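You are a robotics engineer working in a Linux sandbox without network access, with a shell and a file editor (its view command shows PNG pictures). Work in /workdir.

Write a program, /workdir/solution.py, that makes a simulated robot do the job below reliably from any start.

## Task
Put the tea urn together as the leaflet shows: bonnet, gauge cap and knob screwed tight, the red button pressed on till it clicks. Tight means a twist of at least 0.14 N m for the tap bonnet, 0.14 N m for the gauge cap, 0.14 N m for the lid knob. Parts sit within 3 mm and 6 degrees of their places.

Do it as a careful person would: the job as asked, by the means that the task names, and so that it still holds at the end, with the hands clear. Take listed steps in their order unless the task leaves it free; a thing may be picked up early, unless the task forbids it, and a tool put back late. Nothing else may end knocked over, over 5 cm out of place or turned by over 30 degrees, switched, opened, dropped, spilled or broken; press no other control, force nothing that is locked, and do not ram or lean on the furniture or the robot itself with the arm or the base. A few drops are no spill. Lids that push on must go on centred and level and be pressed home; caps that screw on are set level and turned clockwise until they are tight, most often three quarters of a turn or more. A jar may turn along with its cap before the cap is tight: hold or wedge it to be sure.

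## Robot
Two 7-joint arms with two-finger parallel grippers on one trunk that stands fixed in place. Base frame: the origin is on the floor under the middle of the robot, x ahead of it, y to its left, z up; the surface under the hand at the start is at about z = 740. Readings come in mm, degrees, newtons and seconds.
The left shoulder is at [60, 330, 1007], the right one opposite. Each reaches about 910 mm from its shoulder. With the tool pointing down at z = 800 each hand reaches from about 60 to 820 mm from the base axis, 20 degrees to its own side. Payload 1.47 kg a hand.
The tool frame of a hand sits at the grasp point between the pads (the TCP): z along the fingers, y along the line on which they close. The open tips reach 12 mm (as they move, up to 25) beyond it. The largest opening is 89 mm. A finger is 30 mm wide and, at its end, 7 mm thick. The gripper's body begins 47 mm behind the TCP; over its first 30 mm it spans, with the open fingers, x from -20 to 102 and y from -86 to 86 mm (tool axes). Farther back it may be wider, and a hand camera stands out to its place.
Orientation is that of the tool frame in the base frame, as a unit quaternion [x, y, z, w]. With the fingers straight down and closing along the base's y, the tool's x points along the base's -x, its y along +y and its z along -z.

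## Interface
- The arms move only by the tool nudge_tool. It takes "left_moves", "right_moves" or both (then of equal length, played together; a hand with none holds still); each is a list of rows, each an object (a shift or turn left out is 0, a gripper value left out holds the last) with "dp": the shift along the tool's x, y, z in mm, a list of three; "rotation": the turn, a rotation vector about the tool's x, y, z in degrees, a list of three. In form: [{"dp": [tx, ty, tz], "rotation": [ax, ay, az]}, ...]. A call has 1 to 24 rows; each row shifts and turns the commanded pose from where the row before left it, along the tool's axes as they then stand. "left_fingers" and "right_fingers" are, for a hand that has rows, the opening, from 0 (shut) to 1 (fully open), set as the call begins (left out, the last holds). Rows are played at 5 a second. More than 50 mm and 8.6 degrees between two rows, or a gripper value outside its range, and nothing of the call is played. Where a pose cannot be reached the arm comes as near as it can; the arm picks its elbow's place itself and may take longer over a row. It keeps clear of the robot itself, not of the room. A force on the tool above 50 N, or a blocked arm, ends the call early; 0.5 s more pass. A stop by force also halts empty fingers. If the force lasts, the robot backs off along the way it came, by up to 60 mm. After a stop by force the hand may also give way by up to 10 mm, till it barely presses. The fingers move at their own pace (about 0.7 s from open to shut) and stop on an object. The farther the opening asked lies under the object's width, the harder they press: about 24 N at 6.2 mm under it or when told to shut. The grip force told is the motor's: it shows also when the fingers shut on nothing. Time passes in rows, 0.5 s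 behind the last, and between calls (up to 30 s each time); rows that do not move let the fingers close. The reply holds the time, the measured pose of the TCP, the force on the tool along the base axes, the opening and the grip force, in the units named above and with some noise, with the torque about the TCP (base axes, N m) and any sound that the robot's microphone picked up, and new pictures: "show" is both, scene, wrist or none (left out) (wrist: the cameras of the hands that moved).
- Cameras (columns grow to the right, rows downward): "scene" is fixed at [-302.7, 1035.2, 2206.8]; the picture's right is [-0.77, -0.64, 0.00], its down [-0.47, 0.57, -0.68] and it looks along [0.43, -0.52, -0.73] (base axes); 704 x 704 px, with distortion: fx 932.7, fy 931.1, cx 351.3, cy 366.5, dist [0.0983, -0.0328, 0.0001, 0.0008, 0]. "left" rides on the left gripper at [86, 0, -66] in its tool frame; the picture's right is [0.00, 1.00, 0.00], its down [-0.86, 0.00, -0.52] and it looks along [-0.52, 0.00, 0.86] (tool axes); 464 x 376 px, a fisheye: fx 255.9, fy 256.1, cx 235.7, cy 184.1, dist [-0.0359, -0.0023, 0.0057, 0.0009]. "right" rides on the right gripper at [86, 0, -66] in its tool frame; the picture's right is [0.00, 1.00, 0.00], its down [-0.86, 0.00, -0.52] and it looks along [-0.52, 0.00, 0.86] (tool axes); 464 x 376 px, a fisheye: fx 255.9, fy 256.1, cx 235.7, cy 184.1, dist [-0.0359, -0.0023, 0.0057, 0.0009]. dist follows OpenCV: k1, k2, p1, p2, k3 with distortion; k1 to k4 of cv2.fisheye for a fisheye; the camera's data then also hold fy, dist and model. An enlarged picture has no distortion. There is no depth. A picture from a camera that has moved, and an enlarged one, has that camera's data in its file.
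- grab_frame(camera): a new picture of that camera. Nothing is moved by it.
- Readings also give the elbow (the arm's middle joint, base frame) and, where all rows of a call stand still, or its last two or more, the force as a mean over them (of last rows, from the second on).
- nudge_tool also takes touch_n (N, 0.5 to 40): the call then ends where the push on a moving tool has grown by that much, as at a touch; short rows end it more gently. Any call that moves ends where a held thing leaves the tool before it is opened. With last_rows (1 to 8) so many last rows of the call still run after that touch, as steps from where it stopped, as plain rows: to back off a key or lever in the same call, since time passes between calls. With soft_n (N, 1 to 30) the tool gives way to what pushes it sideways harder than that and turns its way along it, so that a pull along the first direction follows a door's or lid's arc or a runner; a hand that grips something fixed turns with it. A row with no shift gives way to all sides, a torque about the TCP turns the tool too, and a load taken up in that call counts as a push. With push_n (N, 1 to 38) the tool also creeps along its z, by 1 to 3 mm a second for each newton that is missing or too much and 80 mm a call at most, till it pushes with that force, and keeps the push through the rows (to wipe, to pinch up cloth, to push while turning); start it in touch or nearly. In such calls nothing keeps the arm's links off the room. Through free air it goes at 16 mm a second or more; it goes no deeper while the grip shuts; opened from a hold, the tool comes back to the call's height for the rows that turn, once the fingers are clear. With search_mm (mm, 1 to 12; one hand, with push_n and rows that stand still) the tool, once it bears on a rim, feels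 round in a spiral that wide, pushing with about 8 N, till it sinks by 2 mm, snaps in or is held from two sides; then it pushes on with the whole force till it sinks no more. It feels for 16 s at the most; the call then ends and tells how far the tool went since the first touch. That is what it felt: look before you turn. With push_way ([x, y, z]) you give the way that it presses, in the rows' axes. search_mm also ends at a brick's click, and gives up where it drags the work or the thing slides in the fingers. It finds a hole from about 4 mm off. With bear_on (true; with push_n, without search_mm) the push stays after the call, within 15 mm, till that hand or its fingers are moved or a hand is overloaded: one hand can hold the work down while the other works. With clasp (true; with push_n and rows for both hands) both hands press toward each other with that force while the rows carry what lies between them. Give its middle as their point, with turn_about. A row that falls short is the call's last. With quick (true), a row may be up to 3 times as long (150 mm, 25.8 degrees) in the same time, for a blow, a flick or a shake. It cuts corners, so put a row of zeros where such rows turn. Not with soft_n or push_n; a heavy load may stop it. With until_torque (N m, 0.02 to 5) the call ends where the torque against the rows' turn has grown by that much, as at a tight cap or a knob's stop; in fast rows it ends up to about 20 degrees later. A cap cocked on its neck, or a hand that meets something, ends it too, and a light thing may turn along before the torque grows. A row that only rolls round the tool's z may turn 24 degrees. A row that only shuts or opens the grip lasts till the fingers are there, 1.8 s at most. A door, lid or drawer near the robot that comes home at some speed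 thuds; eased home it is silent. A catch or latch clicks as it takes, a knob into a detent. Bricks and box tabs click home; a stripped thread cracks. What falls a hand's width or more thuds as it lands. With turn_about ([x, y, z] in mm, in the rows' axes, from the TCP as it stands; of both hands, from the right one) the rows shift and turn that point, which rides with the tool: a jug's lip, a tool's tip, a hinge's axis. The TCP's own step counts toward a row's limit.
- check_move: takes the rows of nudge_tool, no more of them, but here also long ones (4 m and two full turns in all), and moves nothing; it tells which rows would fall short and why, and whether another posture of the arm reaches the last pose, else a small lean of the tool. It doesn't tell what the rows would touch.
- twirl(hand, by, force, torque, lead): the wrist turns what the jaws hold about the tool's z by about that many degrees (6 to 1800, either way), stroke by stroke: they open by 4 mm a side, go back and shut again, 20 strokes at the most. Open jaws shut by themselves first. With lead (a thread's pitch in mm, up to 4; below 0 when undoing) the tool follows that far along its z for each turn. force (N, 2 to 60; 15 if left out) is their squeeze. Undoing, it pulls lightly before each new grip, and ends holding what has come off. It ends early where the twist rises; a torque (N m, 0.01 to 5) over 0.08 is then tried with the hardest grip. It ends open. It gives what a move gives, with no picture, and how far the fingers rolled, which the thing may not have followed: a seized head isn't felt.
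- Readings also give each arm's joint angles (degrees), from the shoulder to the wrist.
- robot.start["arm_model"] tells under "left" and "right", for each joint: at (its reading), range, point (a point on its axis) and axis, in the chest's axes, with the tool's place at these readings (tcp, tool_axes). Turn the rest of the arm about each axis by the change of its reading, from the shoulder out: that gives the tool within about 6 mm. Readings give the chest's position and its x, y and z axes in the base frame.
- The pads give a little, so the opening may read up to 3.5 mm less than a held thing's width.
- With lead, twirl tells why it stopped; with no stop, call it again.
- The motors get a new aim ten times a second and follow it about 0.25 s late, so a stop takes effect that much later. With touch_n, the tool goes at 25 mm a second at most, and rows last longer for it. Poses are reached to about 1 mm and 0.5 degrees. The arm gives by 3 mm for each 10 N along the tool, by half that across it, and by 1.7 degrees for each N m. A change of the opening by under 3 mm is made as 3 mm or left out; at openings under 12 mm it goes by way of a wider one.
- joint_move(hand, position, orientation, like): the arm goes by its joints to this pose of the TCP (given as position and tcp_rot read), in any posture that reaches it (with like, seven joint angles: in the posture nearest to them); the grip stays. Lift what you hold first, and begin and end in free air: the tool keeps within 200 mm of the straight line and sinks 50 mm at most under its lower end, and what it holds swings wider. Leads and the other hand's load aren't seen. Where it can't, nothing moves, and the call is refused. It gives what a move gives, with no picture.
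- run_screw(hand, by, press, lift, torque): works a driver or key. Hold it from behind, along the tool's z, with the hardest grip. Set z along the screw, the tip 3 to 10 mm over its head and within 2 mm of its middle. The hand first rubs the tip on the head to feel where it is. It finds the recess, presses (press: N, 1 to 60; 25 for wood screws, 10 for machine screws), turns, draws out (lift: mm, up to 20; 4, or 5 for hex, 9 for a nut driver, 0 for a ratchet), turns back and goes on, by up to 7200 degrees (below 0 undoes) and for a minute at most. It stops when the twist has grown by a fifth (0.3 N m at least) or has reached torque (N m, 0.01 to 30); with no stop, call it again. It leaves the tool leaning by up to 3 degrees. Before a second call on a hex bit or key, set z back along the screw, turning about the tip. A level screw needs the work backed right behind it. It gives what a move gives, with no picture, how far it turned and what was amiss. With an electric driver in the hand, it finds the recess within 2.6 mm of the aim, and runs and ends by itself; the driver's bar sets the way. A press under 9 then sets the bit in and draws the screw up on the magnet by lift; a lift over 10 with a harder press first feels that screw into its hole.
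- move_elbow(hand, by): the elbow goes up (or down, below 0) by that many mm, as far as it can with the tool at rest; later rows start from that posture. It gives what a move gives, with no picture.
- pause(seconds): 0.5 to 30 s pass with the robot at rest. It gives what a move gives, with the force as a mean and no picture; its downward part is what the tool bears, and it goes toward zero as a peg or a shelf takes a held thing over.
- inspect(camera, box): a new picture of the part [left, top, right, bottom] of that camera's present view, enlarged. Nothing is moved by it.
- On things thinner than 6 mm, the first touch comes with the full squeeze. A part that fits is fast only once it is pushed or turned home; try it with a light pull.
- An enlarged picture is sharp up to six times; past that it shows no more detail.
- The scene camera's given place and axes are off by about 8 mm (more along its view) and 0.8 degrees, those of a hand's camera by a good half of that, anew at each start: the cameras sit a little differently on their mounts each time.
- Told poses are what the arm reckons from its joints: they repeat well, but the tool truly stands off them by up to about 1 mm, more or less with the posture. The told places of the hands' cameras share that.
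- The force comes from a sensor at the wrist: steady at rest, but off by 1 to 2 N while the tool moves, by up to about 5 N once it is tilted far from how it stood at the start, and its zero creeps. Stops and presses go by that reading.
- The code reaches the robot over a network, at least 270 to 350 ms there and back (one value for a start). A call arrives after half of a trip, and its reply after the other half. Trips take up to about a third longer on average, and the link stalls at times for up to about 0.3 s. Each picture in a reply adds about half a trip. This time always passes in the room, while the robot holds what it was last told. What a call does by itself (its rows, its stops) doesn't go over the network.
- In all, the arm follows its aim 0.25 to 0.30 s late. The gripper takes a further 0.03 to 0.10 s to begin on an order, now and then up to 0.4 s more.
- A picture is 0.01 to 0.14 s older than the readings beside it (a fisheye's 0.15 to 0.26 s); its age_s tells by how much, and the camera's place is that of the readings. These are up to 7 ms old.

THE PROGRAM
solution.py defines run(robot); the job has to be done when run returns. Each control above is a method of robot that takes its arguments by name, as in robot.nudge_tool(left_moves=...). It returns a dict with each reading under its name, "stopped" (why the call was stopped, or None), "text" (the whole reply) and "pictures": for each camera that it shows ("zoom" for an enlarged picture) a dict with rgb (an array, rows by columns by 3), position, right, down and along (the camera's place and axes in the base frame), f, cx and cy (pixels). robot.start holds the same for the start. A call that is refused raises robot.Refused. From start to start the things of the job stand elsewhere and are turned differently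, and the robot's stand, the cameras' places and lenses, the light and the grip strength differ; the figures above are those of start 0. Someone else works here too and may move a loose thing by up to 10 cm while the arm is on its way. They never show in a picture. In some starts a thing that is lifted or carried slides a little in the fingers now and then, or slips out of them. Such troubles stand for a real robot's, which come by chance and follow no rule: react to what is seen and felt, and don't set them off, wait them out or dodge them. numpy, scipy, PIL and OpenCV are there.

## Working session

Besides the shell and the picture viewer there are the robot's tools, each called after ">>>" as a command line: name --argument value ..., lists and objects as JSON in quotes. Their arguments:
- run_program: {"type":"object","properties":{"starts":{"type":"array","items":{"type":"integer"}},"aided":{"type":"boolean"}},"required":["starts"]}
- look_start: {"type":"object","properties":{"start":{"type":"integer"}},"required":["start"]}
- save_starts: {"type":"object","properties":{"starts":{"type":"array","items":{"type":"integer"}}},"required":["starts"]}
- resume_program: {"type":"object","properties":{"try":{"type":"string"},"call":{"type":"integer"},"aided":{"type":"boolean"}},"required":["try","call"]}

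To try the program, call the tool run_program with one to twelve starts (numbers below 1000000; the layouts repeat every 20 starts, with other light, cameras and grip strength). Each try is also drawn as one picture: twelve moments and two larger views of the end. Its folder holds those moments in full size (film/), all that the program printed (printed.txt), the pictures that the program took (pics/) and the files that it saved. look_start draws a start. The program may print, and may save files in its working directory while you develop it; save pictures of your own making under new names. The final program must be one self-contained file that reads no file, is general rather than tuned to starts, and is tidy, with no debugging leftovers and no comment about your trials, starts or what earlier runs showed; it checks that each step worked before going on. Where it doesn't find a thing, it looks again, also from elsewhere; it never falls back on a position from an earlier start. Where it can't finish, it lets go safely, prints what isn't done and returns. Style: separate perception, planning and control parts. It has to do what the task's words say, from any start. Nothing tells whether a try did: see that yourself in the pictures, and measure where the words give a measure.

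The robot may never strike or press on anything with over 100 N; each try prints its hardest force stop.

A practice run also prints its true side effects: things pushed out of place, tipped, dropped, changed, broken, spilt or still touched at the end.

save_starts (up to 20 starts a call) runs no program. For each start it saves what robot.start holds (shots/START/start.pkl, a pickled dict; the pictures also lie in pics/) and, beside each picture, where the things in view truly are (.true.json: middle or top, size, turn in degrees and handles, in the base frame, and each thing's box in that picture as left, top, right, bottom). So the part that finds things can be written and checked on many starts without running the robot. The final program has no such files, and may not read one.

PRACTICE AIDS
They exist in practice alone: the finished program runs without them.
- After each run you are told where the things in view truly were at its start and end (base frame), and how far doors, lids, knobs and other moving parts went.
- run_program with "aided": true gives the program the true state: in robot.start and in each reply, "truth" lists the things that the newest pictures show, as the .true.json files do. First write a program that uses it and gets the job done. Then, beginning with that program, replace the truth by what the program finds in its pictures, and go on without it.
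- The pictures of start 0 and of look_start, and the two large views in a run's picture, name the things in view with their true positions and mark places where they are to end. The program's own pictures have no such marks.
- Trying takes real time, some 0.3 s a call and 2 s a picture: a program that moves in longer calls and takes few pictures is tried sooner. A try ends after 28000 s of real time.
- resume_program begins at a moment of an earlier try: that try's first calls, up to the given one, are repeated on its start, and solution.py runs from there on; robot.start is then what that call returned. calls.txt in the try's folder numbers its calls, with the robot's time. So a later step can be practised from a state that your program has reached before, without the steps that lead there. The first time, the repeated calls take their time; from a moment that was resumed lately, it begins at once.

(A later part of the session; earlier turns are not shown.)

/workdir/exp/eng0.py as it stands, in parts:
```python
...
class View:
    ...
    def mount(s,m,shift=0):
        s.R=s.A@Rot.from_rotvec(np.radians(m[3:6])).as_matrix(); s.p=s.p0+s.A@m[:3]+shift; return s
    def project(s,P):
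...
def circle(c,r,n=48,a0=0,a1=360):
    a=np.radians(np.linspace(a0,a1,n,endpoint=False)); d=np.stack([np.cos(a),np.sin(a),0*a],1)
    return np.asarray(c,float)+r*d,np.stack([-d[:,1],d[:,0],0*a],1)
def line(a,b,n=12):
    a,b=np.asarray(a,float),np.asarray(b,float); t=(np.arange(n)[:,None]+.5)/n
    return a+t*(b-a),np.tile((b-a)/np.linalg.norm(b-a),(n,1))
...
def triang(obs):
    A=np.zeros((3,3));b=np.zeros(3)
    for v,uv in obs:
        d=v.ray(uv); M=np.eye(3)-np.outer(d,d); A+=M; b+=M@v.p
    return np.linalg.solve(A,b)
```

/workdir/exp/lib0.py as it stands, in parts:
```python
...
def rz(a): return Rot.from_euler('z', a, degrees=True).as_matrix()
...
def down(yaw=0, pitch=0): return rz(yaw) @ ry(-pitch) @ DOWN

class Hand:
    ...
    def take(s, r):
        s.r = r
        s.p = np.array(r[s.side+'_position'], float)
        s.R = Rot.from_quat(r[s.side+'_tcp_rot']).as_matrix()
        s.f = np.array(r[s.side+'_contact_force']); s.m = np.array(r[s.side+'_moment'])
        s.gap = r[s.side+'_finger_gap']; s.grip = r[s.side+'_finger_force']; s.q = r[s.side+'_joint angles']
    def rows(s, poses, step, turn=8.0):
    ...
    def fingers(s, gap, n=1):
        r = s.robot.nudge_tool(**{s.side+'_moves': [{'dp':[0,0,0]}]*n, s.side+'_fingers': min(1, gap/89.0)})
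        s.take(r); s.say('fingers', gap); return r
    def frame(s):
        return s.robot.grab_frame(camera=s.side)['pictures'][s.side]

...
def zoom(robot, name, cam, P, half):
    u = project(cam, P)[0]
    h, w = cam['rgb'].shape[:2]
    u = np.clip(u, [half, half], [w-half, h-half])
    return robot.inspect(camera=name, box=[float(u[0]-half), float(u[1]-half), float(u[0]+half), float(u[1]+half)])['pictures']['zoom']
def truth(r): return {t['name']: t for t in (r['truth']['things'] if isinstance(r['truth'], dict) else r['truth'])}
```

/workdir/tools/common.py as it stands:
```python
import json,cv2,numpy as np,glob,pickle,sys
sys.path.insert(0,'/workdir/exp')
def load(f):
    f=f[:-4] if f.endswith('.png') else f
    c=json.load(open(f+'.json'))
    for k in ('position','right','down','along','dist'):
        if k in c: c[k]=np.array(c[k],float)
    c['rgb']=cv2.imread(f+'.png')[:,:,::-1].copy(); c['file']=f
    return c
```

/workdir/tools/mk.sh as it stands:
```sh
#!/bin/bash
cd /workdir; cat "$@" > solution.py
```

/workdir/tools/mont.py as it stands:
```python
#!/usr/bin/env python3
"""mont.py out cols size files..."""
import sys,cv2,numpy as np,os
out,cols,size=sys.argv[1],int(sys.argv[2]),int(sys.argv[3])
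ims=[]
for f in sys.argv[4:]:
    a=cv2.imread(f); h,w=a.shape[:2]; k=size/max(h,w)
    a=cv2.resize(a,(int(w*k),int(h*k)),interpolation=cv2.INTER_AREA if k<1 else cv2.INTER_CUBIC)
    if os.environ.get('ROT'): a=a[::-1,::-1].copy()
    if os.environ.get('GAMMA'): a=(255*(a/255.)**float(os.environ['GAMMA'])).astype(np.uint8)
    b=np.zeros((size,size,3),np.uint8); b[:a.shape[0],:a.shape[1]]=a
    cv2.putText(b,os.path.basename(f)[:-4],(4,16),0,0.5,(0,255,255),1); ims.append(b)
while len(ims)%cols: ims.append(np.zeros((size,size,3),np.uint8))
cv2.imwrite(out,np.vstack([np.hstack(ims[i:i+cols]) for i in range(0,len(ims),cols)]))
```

```bash
cd /workdir; cat > tools/m2.py <<'E'
import sys; sys.path.insert(0,'/workdir/tools')
from common import *; from eng0 import *
from scipy.optimize import least_squares
np.set_printoptions(precision=2,suppress=True,linewidth=150)
V={int(f.split('/')[-1][:3]):View(load(f)) for f in sorted(glob.glob('/workdir/runs/006_start12/pics/*right.png'))[1:]}
pts=dict(well={22:(233,112),24:(233,112),27:(233,112),29:(231,112),38:(233,158),40:(315,114)},
tap={38:(231,71),46:(233,128),49:(224,123),52:(273,218),24:(347,62),43:(380,152)},
gt={40:(216,169),43:(239,182),61:(273,299),24:(133,28),29:(378,168)},gl={40:(224,115),43:(237,122),61:(263,220),24:(178,33)},
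c1={38:(186,42),46:(180,74),54:(270,181),56:(288,177),49:(226,38)},c2={38:(277,40),46:(287,73),54:(298,268),56:(305,238),49:(276,121)})
def res(m):
    for v in V.values(): v.mount(m)
    r=[]
    for k,o in pts.items():
        P=triang([(V[i],u) for i,u in o.items()]); r+=[V[i].project(P)-u for i,u in o.items()]
    return np.concatenate(r+[m/[5,5,5,.5,.5,.5]])
m=least_squares(res,np.zeros(6)).x; print(m,res(m).std())
for k,o in pts.items(): print(k,triang([(V[i],u) for i,u in o.items()]))
Z={int(f.split('/')[-1][:3]):View(load(f)) for f in sorted(glob.glob('/workdir/runs/005_start12/pics/*zoom.png'))[2:]}
names='m0 m1 m2 m3 m4 m5 ux uy rimz rimr ledz ledr tapx tapy tapz tapro tapri gx gy gz gro gri lx ly lz lro lri wz wr'.split()
x0=list(m)+[460,-50,996,85,978,72, 315,-50,880,13,9.5, 460,-160,995,11,8, 460,-160,860,11,8,830,27]
sig=[3,3,3,.5,.5,.5]+[5]*(len(x0)-6)
P=dict(zip(names,x0))
for k,n in (('tap','tap'),('gt','g'),('gl','l')):
    t=triang([(V[i],u) for i,u in pts[k].items()]); P[n+'x'],P[n+'y'],P[n+'z']=t
x0=[P[n] for n in names]
def curves(x):
    p=dict(zip(names,x)); 
    C=dict(rim=circle([p['ux'],p['uy'],p['rimz']],p['rimr'],120),led=circle([p['ux'],p['uy'],p['ledz']],p['ledr'],100),
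      tapo=circle([p['tapx'],p['tapy'],p['tapz']],p['tapro']),tapi=circle([p['tapx'],p['tapy'],p['tapz']],p['tapri']),
      go=circle([p['gx'],p['gy'],p['gz']],p['gro']),gi=circle([p['gx'],p['gy'],p['gz']],p['gri']),
      lo=circle([p['lx'],p['ly'],p['lz']],p['lro']),li=circle([p['lx'],p['ly'],p['lz']],p['lri']),w=circle([p['ux'],p['uy'],p['wz']],p['wr']))
    return C
use=[(V[i],'rim led w') for i in (22,24,27,29,33,35)]+[(V[38],'rim tapo'),(V[40],'rim go gi lo li w'),(V[43],'go gi lo li'),(V[46],'tapo tapi'),(V[49],'tapo tapi'),(V[52],'tapo tapi'),
  (Z[11],'rim led w go gi'),(Z[14],'rim led w'),(Z[18],'go gi'),(Z[22],'lo li'),(Z[29],'tapo tapi'),(Z[30],'tapo tapi')]
def model(x):
    C=curves(x); out=[]
    for v,ns in use:
        v.mount(x[:6])
        for n in ns.split(): P,T=C[n]; out.append((v,v.project(P),v.project(P+.1*T),None))
    return out
if __name__=='__main__':
    x,s,r,W=fit(model,x0,sig)
    for n,a,b in zip(names,x,s): print(n,'%.2f+-%.2f'%(a,b),end='; ')
    print(np.median(abs(r[W>0])))
    pickle.dump(dict(zip(names,x)),open('/tmp/m2.pkl','wb'))
    ims=[]
    for v in (Z[11],Z[14],Z[18],Z[22],Z[29],V[40]):
        im=cv2.resize(v.img[:,:,::-1].astype(np.uint8),None,fx=1.4,fy=1.4)
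        for vv,uv,_,_ in model(x):
            if vv is v:
                for u in uv: cv2.circle(im,tuple(((u+.5)*1.4*16-8).astype(int)),12,(0,0,255),-1,16,4)
        b=np.zeros((650,650,3),np.uint8); b[:im.shape[0]]=im[:650,:650]; ims.append(b)
    cv2.imwrite('/workdir/view/a.png',np.vstack([np.hstack(ims[:3]),np.hstack(ims[3:])]))
E
python3 tools/m2.py
```

```text
[ 3.27  9.27  0.33 -0.35 -0.04  0.43] 0.9328734749433227
well [460.23 -49.63 864.38]
tap [319.66 -49.37 893.43]
gt [ 460.17 -158.94 1003.72]
gl [ 460.16 -159.46  873.31]
c1 [ 275.1  -131.76  751.02]
c2 [274.6   28.45 762.17]
m0 2.25+-0.10; m1 6.99+-0.84; m2 5.34+-1.36; m3 -0.20+-0.03; m4 0.18+-0.03; m5 0.61+-0.03; ux 459.89+-0.03; uy -49.33+-0.03; rimz 994.85+-1.60; rimr 83.45+-0.06; ledz 975.91+-1.60; ledr 72.02+-0.06; tapx 319.83+-0.12; tapy -48.66+-0.05; tapz 889.00+-1.60; tapro 12.68+-0.03; tapri 9.86+-0.03; gx 459.97+-0.06; gy -158.92+-0.05; gz 999.93+-1.59; gro 10.89+-0.04; gri 7.21+-0.04; lx 460.30+-0.08; ly -158.69+-0.09; lz 869.21+-1.61; lro 11.40+-0.07; lri 6.86+-0.06; wz 858.39+-1.62; wr 28.19+-0.05; 0.2677796337018184
```

View /workdir/view/a.png

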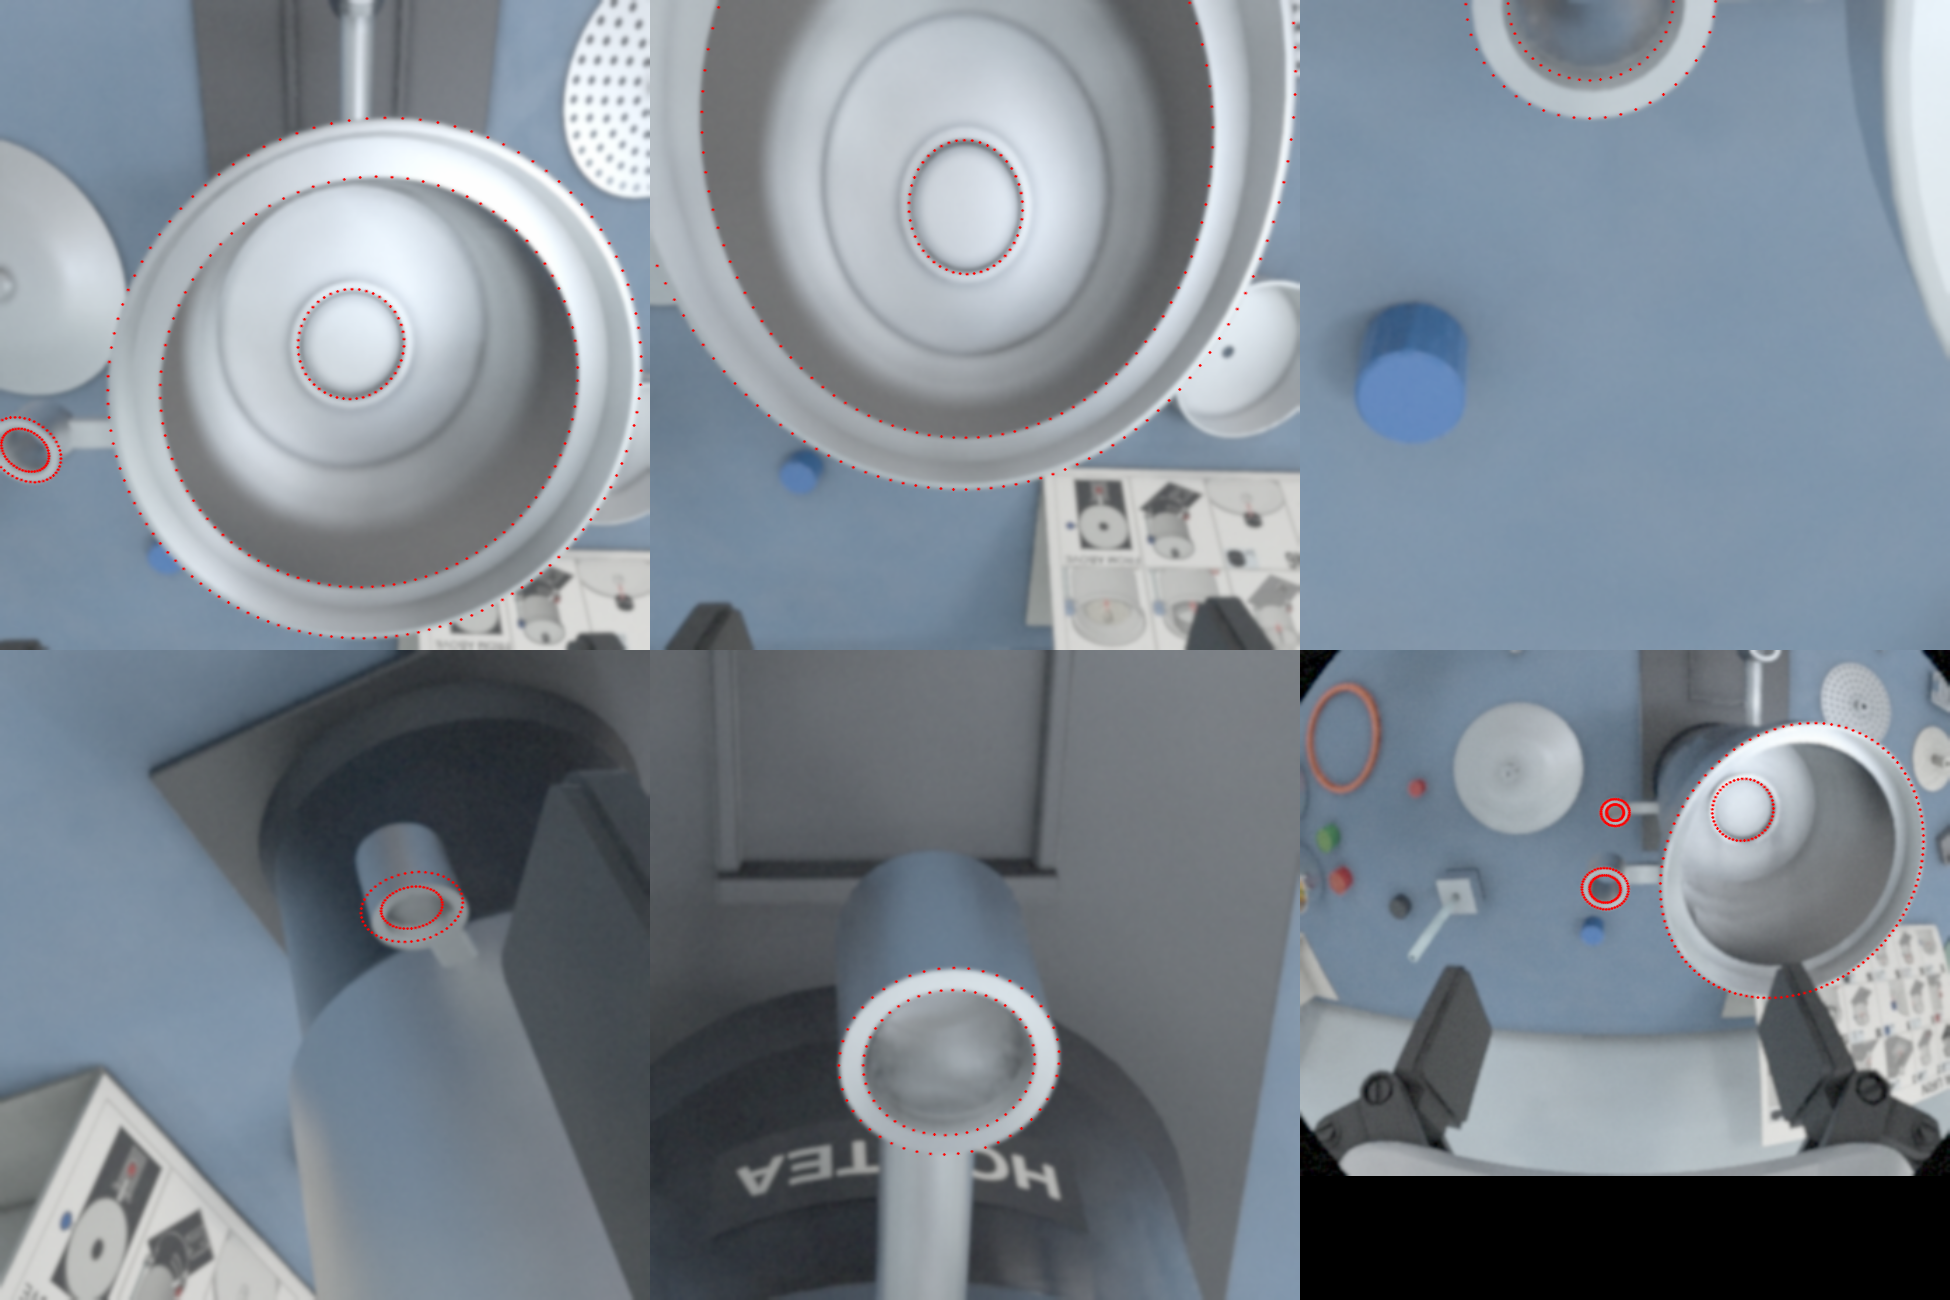

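```bash
cd /workdir
cat > exp/kin0.py <<'E'
class Arm:
    def __init__(s, start, side):
        m=start['arm_model'][side]; C=np.array(start['chest axes'],float).T; o=np.array(start['chest position'],float)
        s.at=np.array(m['at']); s.range=np.array(m['range']); s.pt=np.array(m['point'])@C.T+o
        s.ax=np.array(m['axis'])@C.T; s.ax/=np.linalg.norm(s.ax,axis=1,keepdims=True)
        s.tcp=C@m['tcp']+o; s.R0=Rot.from_matrix(C@np.array(m['tool_axes']).T).as_matrix(); s.sgn=1 if side=='left' else -1
    def fk(s,q):
        Rs=Rot.from_rotvec(s.ax*np.radians(np.array(q)-s.at)[:,None]).as_matrix()
        R=np.eye(3); t=np.zeros(3); P=[];A=[]
        for i in range(7):
            P.append(R@s.pt[i]+t); A.append(R@s.ax[i])
            t=t+R@(s.pt[i]-Rs[i]@s.pt[i]); R=R@Rs[i]
        return R@s.tcp+t,R@s.R0,np.array(P),np.array(A)
    def ik(s,p,R,swivel=0):
        d=np.array(p)-s.pt[0]; az=np.degrees(np.arctan2(d[1],d[0]))
        q=np.array([-s.sgn*az,10,swivel,90,0,80,0.]); free=[0,1,3,4,5,6]
        _,Rq,_,A=s.fk(q); q[6]=np.degrees(np.arctan2(np.cross(Rq[:,0],R[:,0])@A[6],Rq[:,0]@R[:,0]))
        for _ in range(60):
            pq,Rq,P,A=s.fk(q); e=np.r_[(p-pq)/300,Rot.from_matrix(R@Rq.T).as_rotvec()]
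            if np.linalg.norm(e)<1e-4: break
            J=np.vstack([np.cross(A,pq-P).T/300,A.T])[:,free]
            dq=np.degrees(np.linalg.solve(J.T@J+1e-3*np.eye(6),J.T@e)); q[free]+=dq*min(1,25/abs(dq).max())
        else: return None
        q[6]=(q[6]+180)%360-180
        return q
def jmove(H,p,R,swivel=0,quiet=False):
    q=H.arm.ik(np.array(p,float),R,swivel)
    try: r=H.robot.joint_move(hand=H.side,position=[float(a) for a in p],orientation=Rot.from_matrix(R).as_quat().tolist(),like=q.tolist())
    except H.robot.Refused as e: print('REFUSED',p,np.round(q),e); return False
    t0=H.r['clock']; H.take(r)
    if not quiet: print(H.side[0],'jm',np.round(p),'err',np.round(H.p-p,1),np.round(q),np.round(H.q),'t %.1f'%(r['clock']-t0),r['stopped'])
    return True
E
cat > exp/e4.py <<'E'
def run(robot):
    T = truth(robot.start)
    L, R = Hand(robot,'left'), Hand(robot,'right')
    for H in (L,R): H.arm=Arm(robot.start,H.side)
    sc = robot.start['pictures']['scene']
    jmove(R,[400,-400,1100],down(-90))
    p=np.array([560,300,1000.])
    los=p+[0,0,70]-sc['position']; los/=np.linalg.norm(los)
    z=np.array([0,0,-1.]); z-=los*(z@los); z/=np.linalg.norm(z)
    y=los; x=np.cross(y,z); R1=np.stack([x,y,z],1)
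    log=[]
    jmove(L,[450,300,1100],down(90))
    for RR,gs in ((R1,(34,)),(R1@rz(90),(89,34,10)),(R1@rz(-90),(60,20))):
        jmove(L,p,RR)
        for g in gs:
            L.fingers(g); zoom(robot,'scene',sc,L.p-L.R[:,2]*70,140); log.append((L.p,L.R,L.gap))
    pickle.dump(log,open('log.pkl','wb'))
    jmove(L,[400,400,1100],down(90))
    def probe(H,top,yaw,pitch,z,swivel=0):
        if jmove(H,top,down(yaw,pitch),swivel):
            print('   ',yaw,pitch,robot.check_move(**{H.side+'_moves':H.rows([([top[0],top[1],z],None)],20)})['text'])
    for y in (-100,100):
        probe(L,[290,y,1080],0,30,780)
        probe(L,[320,y,1080],0,0,880)
        probe(L,[320,y,1080],45,0,880)
    for yaw in (0,90,180,270):
        probe(L,[220,100,1080],yaw,0,765)
        probe(L,[256,330,1080],yaw+10,30,790)
    jmove(L,[400,400,1100],down(90))
    for yaw in (0,-90,-180,-270):
        probe(R,[200,-100,1080],yaw,0,765)
        probe(R,[200,-330,1080],yaw-10,0,765)
E
tools/mk.sh exp/lib0.py exp/kin0.py exp/e4.py
```

```text
(no output)
```

>>> run_program --starts '[12]' --aided true

```text
start 12: the program ran to its end; ended at 104 s after 63 calls; force stops 0; side effects: none; picture: runs/007_start12/film.png
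truly, at the start (base frame, mm): drip pan middle [499.0, 388.0, 750.0], turned 40.0 degrees; drip grid middle [272.0, 305.0, 753.0], turned 175.0 degrees; tap plunger middle [241.0, 170.0, 763.0], turned 6.0 degrees; tap spring middle [288.0, -269.0, 746.0], turned -138.0 degrees; gauge tube middle [585.0, -374.0, 822.0], turned -90.0 degrees; pump stem middle [299.0, 455.0, 801.0], turned -70.0 degrees; leaf basket middle [557.0, 153.0, 762.0], turned -109.0 degrees; white filter disc middle [378.0, 298.0, 756.0], turned -85.0 degrees; water spreader middle [337.0, 137.0, 748.0], turned -92.0 degrees; sealing ring middle [341.0, -548.0, 745.0], turned 1.0 degrees; urn lid middle [437.0, -280.0, 759.0], turned -78.0 degrees; tap bonnet middle [245.0, -218.0, 748.0], turned -70.0 degrees; red tap button middle [440.0, -416.0, 747.0], turned -67.0 degrees; gauge cap middle [652.0, -200.0, 754.0], turned 44.0 degrees; lid knob middle [611.0, -498.0, 751.0], turned 164.0 degrees; tea urn middle [410.0, -68.0, 868.0], turned -90.0 degrees
truly, at the end (base frame, mm): drip pan middle [499.0, 388.0, 750.0], turned 40.0 degrees; drip grid middle [272.0, 305.0, 753.0], turned 175.0 degrees; tap plunger middle [241.0, 170.0, 763.0], turned 6.0 degrees; tap spring middle [288.0, -269.0, 746.0], turned -138.0 degrees; gauge tube middle [585.0, -374.0, 822.0], turned -90.0 degrees; pump stem middle [299.0, 455.0, 801.0], turned -70.0 degrees; leaf basket middle [557.0, 153.0, 762.0], turned -109.0 degrees; white filter disc middle [378.0, 298.0, 756.0], turned -85.0 degrees; water spreader middle [337.0, 137.0, 748.0], turned -92.0 degrees; sealing ring middle [341.0, -548.0, 745.0], turned 1.0 degrees; urn lid middle [437.0, -280.0, 759.0], turned -78.0 degrees; tap bonnet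 middle [245.0, -218.0, 748.0], turned -70.0 degrees; red tap button middle [440.0, -416.0, 747.0], turned -67.0 degrees; gauge cap middle [652.0, -200.0, 754.0], turned 44.0 degrees; lid knob middle [611.0, -498.0, 751.0], turned 164.0 degrees
3.   0. 142.  27. 104.  67.] [-37. -53.  -0. 142.  27. 104.  67.] t 3.2 None
    280 30 every row is in reach
l jm [ 400  400 1100] err [0.3 0.4 0. ] [ -12.  -25.    0.  119.    0.   86. -102.] [  -9.  -25.   -2.  119.   -1.   86. -101.] t 4.7 None
r jm [ 200 -100 1080] err [-0.5  0.1  0.1] [  59.  -41.    0.  133.    0.   88. -121.] [  59.  -41.    0.  133.    0.   88. -121.] t 75.4 None
    0 0 every row is in reach
r jm [ 200 -330 1080] err [-0.2 -0.3  0.3] [  -0.  -67.    0.  143.    0.  104. -170.] [   4.  -67.   -2.  143.   -2.  104. -167.] t 2.4 None
    -10 0 right hand would fall short: row 5, 6, 7, 8, 9, 10, 11, 12, 13, 14, 15, 16 (row 5: the arm would meet the robot's body; short by 9.0 mm and 0.0 degrees; no clear posture reaches the last pose from here; it does with the tool turned by [-17.0, 25.0, 0.0] degrees about the base axes)
r jm [ 200 -100 1080] err [0.2 0.  0.1] [ 59. -41.   0. 133.   0.  88. -31.] [ 57. -41.   1. 133.   0.  88. -32.] t 4.0 None
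    -90 0 every row is in reach
r jm [ 200 -330 1080] err [ 0.4 -0.1 -0.4] [ -0. -67.   0. 143.   0. 104. -80.] [ -0. -67.   0. 143.   0. 104. -80.] t 2.6 None
    -100 0 right hand would fall short: row 6, 7, 8, 9, 10, 11, 12, 13, 14, 15, 16 (row 6: the arm would meet the robot's body; short by 16.0 mm and 0.0 degrees; no clear posture reaches the last pose from here; it does with the tool turned by [5.0, 30.0, 0.0] degrees about the base axes)
r jm [ 200 -100 1080] err [-0.3  0.5  0.3] [ 59. -41.   0. 133.   0.  88.  59.] [ 56. -41.   2. 133.   1.  88.  57.] t 4.2 None
    -180 0 every row is in reach
r jm [ 200 -330 1080] err [ 0.  -0.2 -0.5] [ -0. -67.   0. 143.   0. 104.  10.] [ -0. -67.   0. 143.   0. 104.  10.] t 2.6 None
    -190 0 right hand would fall short: row 13, 14, 15, 16 (row 13: joint 2, 4 at its end (1 is at the shoulder); short by 14.0 mm and 0.0 degrees; another posture of the arm reaches the last pose)
r jm [ 200 -100 1080] err [ 0.4  0.1 -0.1] [ 59. -41.   0. 133.   0.  88. 149.] [ 54. -41.   3. 133.   2.  88. 146.] t 4.1 None
    -270 0 every row is in reach
r jm [ 200 -330 1080] err [-0.8  0.  -0.1] [ -0. -67.   0. 143.   0. 104. 100.] [ -1. -67.   0. 143.   0. 104.  99.] t 2.5 None
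    -280 0 right hand would fall short: row 6, 7, 8, 9, 10, 11, 12, 13, 14, 15, 16 (row 6: the arm would meet the robot's body; short by 16.0 mm and 0.0 degrees; no clear posture reaches the last pose from here; it does with the tool turned by [-17.0, 25.0, 0.0] degrees about the base axes)
```

```bash
cd /workdir; grep -v fingers runs/007*/printed.txt | cut -c1-220 | head -40
```

```text
r jm [ 400 -400 1100] err [-0.3 -0.3  0.3] [ -12.  -25.    0.  119.    0.   86. -102.] [ -10.  -25.   -1.  119.   -0.   86. -101.] t 5.7 None
l jm [ 450  300 1100] err [-0.1  0.   0.1] [  4. -17.   0. 112.   0.  84. -86.] [  7. -17.  -2. 112.  -1.  84. -85.] t 8.0 None
l jm [ 560.  300. 1000.] err [0.  0.  0.2] [ 10.  14.   0.  93. -13.  84.  43.] [  8.  14.   2.  94. -14.  84.  43.] t 3.6 None
l jm [ 560.  300. 1000.] err [-0.2  0.2  0.2] [ 10.  14.   0.  93. -13.  84. -47.] [  9.  14.   1.  93. -14.  85. -47.] t 3.4 None
l jm [ 560.  300. 1000.] err [-0.1  0.1 -0.3] [ 10.  14.   0.  93. -13.  84. 133.] [ 14.  14.  -5.  94. -12.  84. 132.] t 5.1 None
l jm [ 400  400 1100] err [-0.5 -0.1 -0.5] [ -12.  -25.    0.  119.    0.   86. -102.] [ -10.  -25.   -1.  119.   -1.   86. -101.] t 6.4 None
l jm [ 290 -100 1080] err [-0.5 -0.3 -0.2] [ 74.  -7.   0. 112. -31.  69. -96.] [ 72.  -7.   2. 112. -31.  69. -96.] t 2.8 None
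    0 30 every row is in reach
l jm [ 320 -100 1080] err [ 0.3 -0.7 -0.1] [  59.    5.    0.   93.    0.   83. -121.] [  64.    5.   -5.   93.    0.   82. -121.] t 2.0 None
    0 0 every row is in reach
l jm [ 320 -100 1080] err [ 0.3 -0.5  0. ] [ 59.   5.   0.  93.   0.  83. -76.] [ 64.   5.  -6.  92.   0.  83. -76.] t 2.2 None
    45 0 every row is in reach
l jm [ 290  100 1080] err [-0.4  0.3  0.4] [  62.  -45.    0.  143.  -28.   69. -111.] [  62.  -45.    0.  143.  -28.   69. -111.] t 2.6 None
    0 30 every row is in reach
l jm [ 320  100 1080] err [-0.4  0.   0.2] [  41.  -25.    0.  123.    0.   83. -139.] [  42.  -26.   -0.  123.   -0.   82. -138.] t 2.0 None
    0 0 every row is in reach
l jm [ 320  100 1080] err [-0.3 -0.1  0. ] [ 41. -25.   0. 123.   0.  83. -94.] [ 40. -26.   1. 123.   1.  83. -94.] t 2.3 None
    45 0 every row is in reach
l jm [ 220  100 1080] err [-0.1  0.  -0.4] [  55.  -39.    0.  132.    0.   87. -125.] [  55.  -38.   -0.  132.   -0.   87. -125.] t 2.0 None
    0 0 every row is in reach
l jm [ 256  330 1080] err [-0.2  0.5 -0.1] [  14.  -87.    0.  158.  -12.   81. -157.] [  14.  -87.   -0.  158.  -12.   81. -157.] t 2.4 None
    10 30 left hand would fall short: row 4, 5, 6, 7, 8, 9, 10, 11, 12, 13, 14, 15 (row 4: the arm would meet the robot's body; short by 16.0 mm and 0.0 degrees; no clear posture reaches the last pose from here; it does 
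l jm [ 220  100 1080] err [-0.5 -0.1  0.2] [ 55. -39.   0. 132.   0.  87. -35.] [ 54. -39.   1. 132.   0.  87. -35.] t 3.7 None
    90 0 every row is in reach
l jm [ 256  330 1080] err [-0.7  0.  -0.1] [ 31. -44.   0. 137. -23. 107. -52.] [ 31. -45.   0. 137. -23. 107. -52.] t 1.9 None
    100 30 every row is in reach
l jm [ 220  100 1080] err [-0.1 -0.3  0.4] [ 55. -39.   0. 132.   0.  87.  55.] [ 52. -38.   2. 132.   1.  87.  54.] t 3.5 None
    180 0 every row is in reach
l jm [ 256  330 1080] err [-0.5  0.9 -0.2] [ -4. -29.   0. 125.   3. 114.   6.] [ -4. -29.  -0. 125.   3. 114.   6.] t 2.7 None
    190 30 every row is in reach
l jm [ 220  100 1080] err [-0.3  0.   0.3] [ 55. -39.   0. 132.   0.  87. 145.] [ 55. -39.   0. 132.   0.  87. 145.] t 4.1 None
    270 0 every row is in reach
l jm [ 256  330 1080] err [-0.4  0.  -0.1] [-37. -53.   0. 142.  27. 104.  67.] [-37. -53.  -0. 142.  27. 104.  67.] t 3.2 None
    280 30 every row is in reach
l jm [ 400  400 1100] err [0.3 0.4 0. ] [ -12.  -25.    0.  119.    0.   86. -102.] [  -9.  -25.   -2.  119.   -1.   86. -101.] t 4.7 None
r jm [ 200 -100 1080] err [-0.5  0.1  0.1] [  59.  -41.    0.  133.    0.   88. -121.] [  59.  -41.    0.  133.    0.   88. -121.] t 75.4 None
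    0 0 every row is in reach
r jm [ 200 -330 1080] err [-0.2 -0.3  0.3] [  -0.  -67.    0.  143.    0.  104. -170.] [   4.  -67.   -2.  143.   -2.  104. -167.] t 2.4 None
    -10 0 right hand would fall short: row 5, 6, 7, 8, 9, 10, 11, 12, 13, 14, 15, 16 (row 5: the arm would meet the robot's body; short by 9.0 mm and 0.0 degrees; no clear posture reaches the last pose from here; it does
r jm [ 200 -100 1080] err [0.2 0.  0.1] [ 59. -41.   0. 133.   0.  88. -31.] [ 57. -41.   1. 133.   0.  88. -32.] t 4.0 None
```

```bash
cd /workdir; python3 - <<'E'
import sys; sys.path.insert(0,'/workdir/tools')
from common import *; from lib0 import *
log=pickle.load(open('/workdir/runs/007_start12/log.pkl','rb'))
fs=sorted(glob.glob('/workdir/runs/007_start12/pics/*zoom.png'))
out=[]
for i,(f,(p,R,g)) in enumerate(zip(fs,log)):
    c=load(f)
    a,b=np.meshgrid(np.arange(-120,120,.45),np.arange(-200,40,.45))
    ax=R[:,0] if i<1 else R[:,1]
    P=p+a.reshape(-1,1)*ax+b.reshape(-1,1)*R[:,2]
    uv=project(c,P).astype(np.float32).reshape(*a.shape,2)
    im=cv2.remap(c['rgb'][:,:,::-1],uv[...,0],uv[...,1],cv2.INTER_LINEAR)
    im=(255*(im/255)**.7).astype(np.uint8); ov=im.copy()
    for v in range(-120,120,20):
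        x=int((v+120)/.45); cv2.line(ov,(x,0),(x,650),(0,200,255) if v else (0,0,255),1); cv2.putText(ov,str(v),(x+1,528),0,.4,(0,255,255))
    for v in range(-200,40,20):
        y=int((v+200)/.45); cv2.line(ov,(0,y),(650,y),(0,200,255) if v else (0,0,255),1); cv2.putText(ov,str(v),(0,y-2),0,.4,(0,255,255))
    out.append(cv2.addWeighted(im,.5,ov,.5,0))
cv2.imwrite('/workdir/view/a.png',np.vstack([np.hstack(out[:3]),np.hstack(out[3:])]))
E
```

```text
(no output)
```

View /workdir/view/a.png

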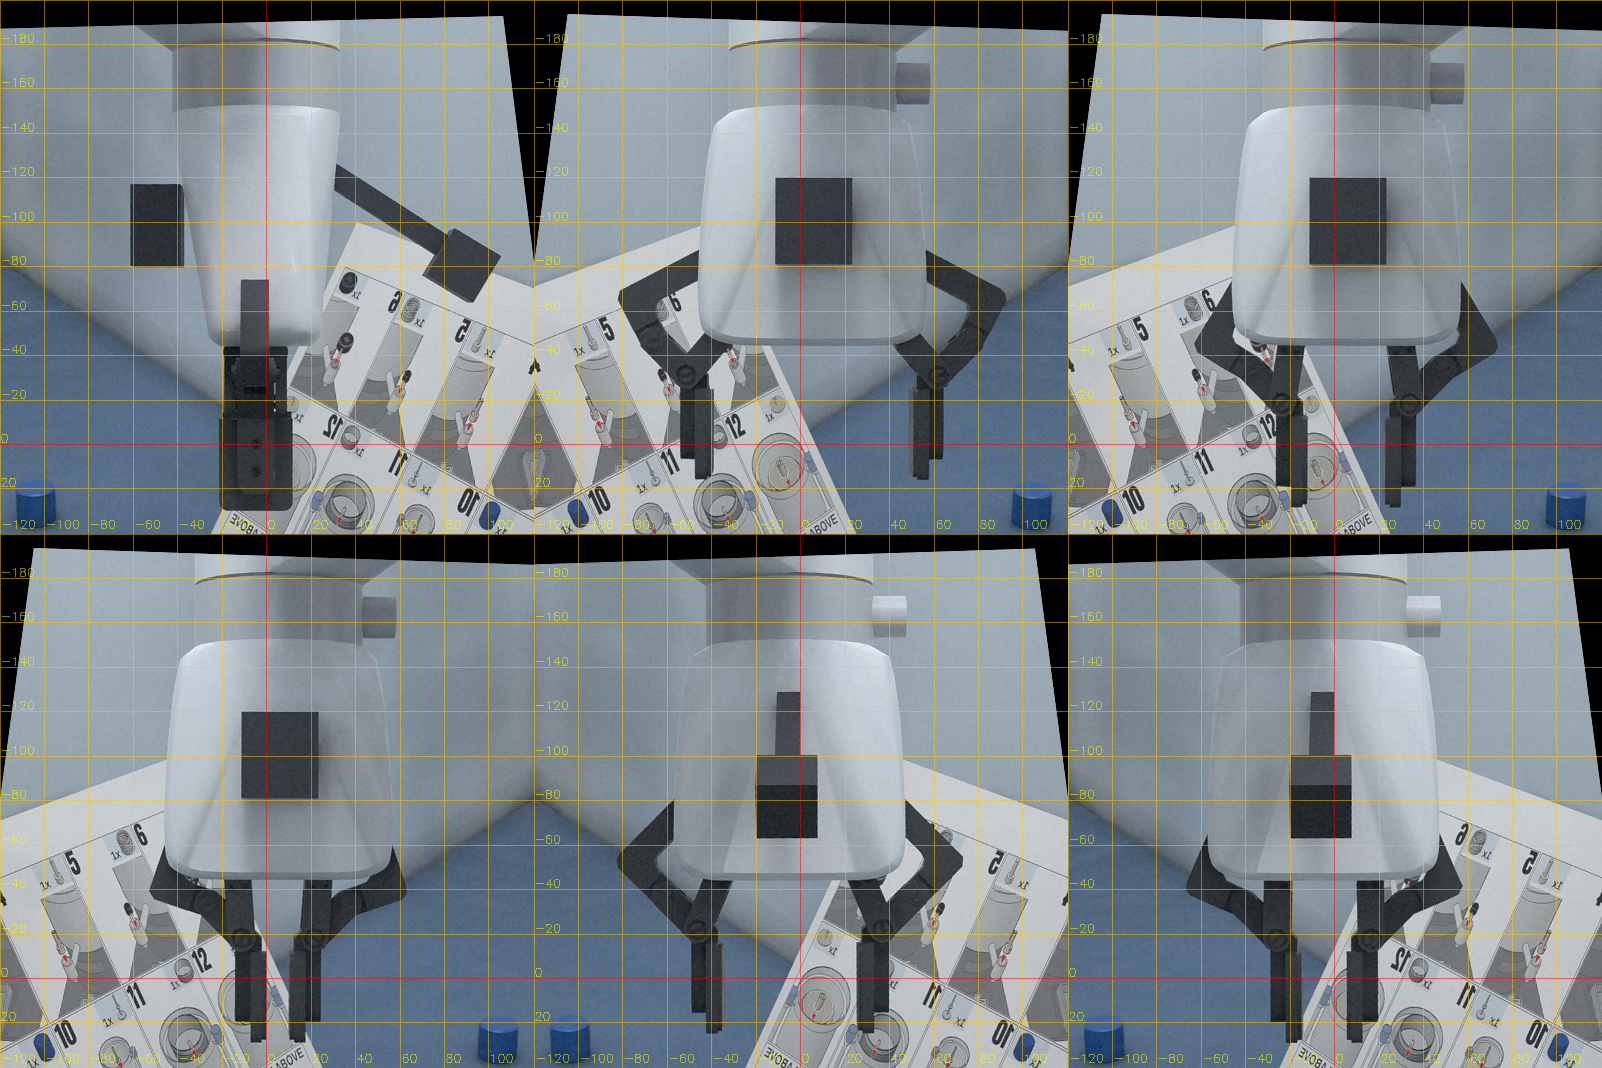

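```bash
cd /workdir
cat > exp/e5.py <<'E'
def run(robot):
    T = truth(robot.start)
    L, R = Hand(robot,'left'), Hand(robot,'right')
    for H in (L,R): H.arm=Arm(robot.start,H.side); H.go([H.p[0],H.p[1],1130],quiet=True)
    meta={}
    def shot(H,tag,pic): meta[(H.side,tag)]=(pic,H.p.copy(),H.R.copy(),H.gap)
    def park(H): jmove(H,[330,430*H.arm.sgn,1130],down(60*H.arm.sgn),quiet=True)
    for H in (L,R): park(H)
    u=np.array(T['tea urn']['centre'])+[50,18,0]
    for H in (L,R):
        s=H.arm.sgn
        for i,(x,y,yaw) in enumerate(((330,430,20),(580,430,20),(600,200,0),(320,170,0))):
            jmove(H,[x,y*s,1090],down(yaw*s),quiet=True); shot(H,'survey%d'%i,H.frame())
        for i,(dx,dy,z,yaw) in enumerate(((-90,-30,1090,0),(-20,0,1080,0),(0,0,1080,90),(0,0,1080,180))):
            jmove(H,[u[0]+dx,u[1]+dy,z],down(yaw*s),quiet=True); shot(H,'cal%d'%i,H.frame())
        jmove(H,[u[0]-100,u[1]+100*s,1100],down(30*s),quiet=True)
        park(H)
    for H in (L,R):
        s=H.arm.sgn
        for n,t in T.items():
            p=np.array(t['centre']); top=t['foot_top_z'][1]
            if n=='tea urn' or (p[1]>u[1])!=(s>0): continue
            az=np.degrees(np.arctan2(p[1]-330*s,p[0]-60))
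            for i,(yaw,pitch) in enumerate(((30,0),(120,0),(210,0),(150,25))):
                RR=down(az+yaw*s,pitch); q=np.array([p[0],p[1],top])-RR[:,2]*(60+max(t['size'])*.3)
                if H.arm.ik(q,RR) is None or np.hypot(*(q-u)[:2])<200: continue
                if not jmove(H,[q[0],q[1],1080],RR,quiet=True): continue
                H.go(q,quiet=True); c=H.r and {'position':H.p+H.R@[86,0,-66],'right':H.R[:,1],'down':H.R@[-.855,0,-.518],'along':H.R@[-.518,0,.855]}
                c=dict(robot.start['pictures'][H.side],**c)
                shot(H,n+str(i),zoom(robot,H.side,c,p,min(150,30+max(t['size'])*.8)))
                H.go([q[0],q[1],1080],quiet=True)
        park(H)
    pickle.dump((meta,T),open('data.pkl','wb'))
    H=L; jmove(H,[400,200,1000],down(30))
    for d in ([.3,0,0],[.3,0,0],[0,.5,0],[0,0,-20],[-1,0,0],[0,0,0],[0,0,60],[0,0,0]):
        p0=H.p.copy(); H.take(robot.nudge_tool(left_moves=[{'dp':(H.R.T@d/2).tolist()}]*2)); print(d,np.round(H.p-p0,1),H.p,H.r['left_tcp_rot'])
    print(H.r['text'])
E
tools/mk.sh exp/lib0.py exp/kin0.py exp/e5.py
```

```text
(no output)
```

>>> run_program --starts '[12,0]' --aided true

```text
start 12: the program crashed; ended at 226 s after 116 calls; force stops 0; side effects: none; picture: runs/008_start12/film.png
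truly, at the start (base frame, mm): drip pan middle [499.0, 388.0, 750.0], turned 40.0 degrees; drip grid middle [272.0, 305.0, 753.0], turned 175.0 degrees; tap plunger middle [241.0, 170.0, 763.0], turned 6.0 degrees; tap spring middle [288.0, -269.0, 746.0], turned -138.0 degrees; gauge tube middle [585.0, -374.0, 822.0], turned -90.0 degrees; pump stem middle [299.0, 455.0, 801.0], turned -70.0 degrees; leaf basket middle [557.0, 153.0, 762.0], turned -109.0 degrees; white filter disc middle [378.0, 298.0, 756.0], turned -85.0 degrees; water spreader middle [337.0, 137.0, 748.0], turned -92.0 degrees; sealing ring middle [341.0, -548.0, 745.0], turned 1.0 degrees; urn lid middle [437.0, -280.0, 759.0], turned -78.0 degrees; tap bonnet middle [245.0, -218.0, 748.0], turned -70.0 degrees; red tap button middle [440.0, -416.0, 747.0], turned -67.0 degrees; gauge cap middle [652.0, -200.0, 754.0], turned 44.0 degrees; lid knob middle [611.0, -498.0, 751.0], turned 164.0 degrees; tea urn middle [410.0, -68.0, 868.0], turned -90.0 degrees
truly, at the end (base frame, mm): drip pan middle [499.0, 388.0, 750.0], turned 40.0 degrees; drip grid middle [272.0, 305.0, 753.0], turned 175.0 degrees; tap plunger middle [241.0, 170.0, 763.0], turned 6.0 degrees; tap spring middle [288.0, -269.0, 746.0], turned -138.0 degrees; gauge tube middle [585.0, -374.0, 822.0], turned -90.0 degrees; pump stem middle [299.0, 455.0, 801.0], turned -70.0 degrees; leaf basket middle [557.0, 153.0, 762.0], turned -109.0 degrees; white filter disc middle [378.0, 298.0, 756.0], turned -85.0 degrees; water spreader middle [337.0, 137.0, 748.0], turned -92.0 degrees; sealing ring middle [341.0, -548.0, 745.0], turned 1.0 degrees; urn lid middle [437.0, -280.0, 759.0], turned -78.0 degrees; tap bonnet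 middle [245.0, -218.0, 748.0], turned -70.0 degrees; red tap button middle [440.0, -416.0, 747.0], turned -67.0 degrees; gauge cap middle [652.0, -200.0, 754.0], turned 44.0 degrees; lid knob middle [611.0, -498.0, 751.0], turned 164.0 degrees; tea urn leaflet middle [760.0, 218.0, 873.0], turned -92.0 degrees
Traceback (most recent call last):
  File "solution.py", line 127, in run
    if not jmove(H,[q[0],q[1],1080],RR,quiet=True): continue
           ~~~~~^^^^^^^^^^^^^^^^^^^^^^^^^^^^^^^^^^
  File "solution.py", line 96, in jmove
    try: r=H.robot.joint_move(hand=H.side,position=[float(a) for a in p],orientation=Rot.from_matrix(R).as_quat().tolist(),like=q.tolist())
                                                                                                                                ^^^^^^^^
AttributeError: 'NoneType' object has no attribute 'tolist'

start 0: the program crashed; ended at 308 s after 153 calls; force stops 0; side effects: none; picture: runs/008_start0/film.png
truly, at the start (base frame, mm): drip pan middle [683.0, 403.0, 750.0], turned 112.0 degrees; drip grid middle [343.0, 351.0, 753.0], turned -9.0 degrees; tap plunger middle [479.0, 464.0, 763.0], turned -73.0 degrees; tap spring middle [573.0, -245.0, 746.0], turned 177.0 degrees; gauge tube middle [694.0, -327.0, 822.0], turned -84.0 degrees; pump stem middle [431.0, 355.0, 801.0], turned -149.0 degrees; leaf basket middle [645.0, 268.0, 762.0], turned 28.0 degrees; white filter disc middle [344.0, 230.0, 756.0], turned 2.0 degrees; water spreader middle [485.0, 243.0, 748.0], turned -90.0 degrees; sealing ring middle [425.0, -421.0, 745.0], turned -96.0 degrees; urn lid middle [413.0, -193.0, 759.0], turned -15.0 degrees; tap bonnet middle [302.0, -5.0, 748.0], turned 59.0 degrees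; red tap button middle [712.0, 115.0, 747.0], turned 52.0 degrees; gauge cap middle [747.0, -434.0, 754.0], turned -143.0 degrees; lid knob middle [603.0, -192.0, 751.0], turned -129.0 degrees; tea urn middle [510.0, 32.0, 868.0], turned -90.0 degrees
truly, at the end (base frame, mm): drip pan middle [683.0, 403.0, 750.0], turned 112.0 degrees; drip grid middle [343.0, 351.0, 753.0], turned -9.0 degrees; tap plunger middle [479.0, 464.0, 763.0], turned -73.0 degrees; tap spring middle [573.0, -245.0, 746.0], turned 177.0 degrees; gauge tube middle [694.0, -327.0, 822.0], turned -84.0 degrees; pump stem middle [431.0, 355.0, 801.0], turned -149.0 degrees; leaf basket middle [645.0, 268.0, 762.0], turned 28.0 degrees; white filter disc middle [344.0, 230.0, 756.0], turned 2.0 degrees; water spreader middle [485.0, 243.0, 748.0], turned -90.0 degrees; sealing ring middle [425.0, -421.0, 745.0], turned -96.0 degrees; urn lid middle [413.0, -193.0, 759.0], turned -15.0 degrees; tap bonnet middle [302.0, -5.0, 748.0], turned 59.0 degrees; red tap button middle [712.0, 115.0, 747.0], turned 52.0 degrees; gauge cap middle [747.0, -434.0, 754.0], turned -143.0 degrees; lid knob middle [603.0, -192.0, 751.0], turned -129.0 degrees; tube holder middle [694.0, -327.0, 757.0], turned -84.0 degrees
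Traceback (most recent call last):
  File "solution.py", line 127, in run
    if not jmove(H,[q[0],q[1],1080],RR,quiet=True): continue
           ~~~~~^^^^^^^^^^^^^^^^^^^^^^^^^^^^^^^^^^
  File "solution.py", line 96, in jmove
    try: r=H.robot.joint_move(hand=H.side,position=[float(a) for a in p],orientation=Rot.from_matrix(R).as_quat().tolist(),like=q.tolist())
                                                                                                                                ^^^^^^^^
AttributeError: 'NoneType' object has no attribute 'tolist'
```

```bash
cd /workdir; ls runs/008_start12/pics | grep png | tr '\n' ' '; echo; ls runs/008_start0/pics | grep png | tr '\n' ' '; GAMMA=0.7 tools/mont.py view/a.png 8 232 runs/008_start12/pics/*zoom.png runs/008_start0/pics/*zoom.png
```

```text
000_left.png 000_right.png 000_scene.png 009_left.png 012_left.png 014_left.png 016_left.png 019_left.png 021_left.png 024_left.png 026_left.png 032_right.png 035_right.png 037_right.png 040_right.png 042_right.png 044_right.png 047_right.png 049_right.png 056_zoom.png 061_zoom.png 066_zoom.png 071_zoom.png 076_zoom.png 081_zoom.png 086_zoom.png 091_zoom.png 096_zoom.png 100_zoom.png 105_zoom.png 110_zoom.png 115_zoom.png 119_zoom.png 124_zoom.png 128_zoom.png 133_zoom.png 137_zoom.png 142_zoom.png 
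000_left.png 000_right.png 000_scene.png 008_left.png 011_left.png 013_left.png 016_left.png 018_left.png 021_left.png 023_left.png 026_left.png 032_right.png 035_right.png 037_right.png 039_right.png 042_right.png 045_right.png 047_right.png 050_right.png 056_zoom.png 062_zoom.png 067_zoom.png 072_zoom.png 077_zoom.png 082_zoom.png 087_zoom.png 092_zoom.png 097_zoom.png 101_zoom.png 106_zoom.png 111_zoom.png 115_zoom.png 120_zoom.png 125_zoom.png 129_zoom.png 134_zoom.png 138_zoom.png 143_zoom.png 148_zoom.png 152_zoom.png 157_zoom.png 161_zoom.png 166_zoom.png 170_zoom.png 176_zoom.png 180_zoom.png 185_zoom.png 
```

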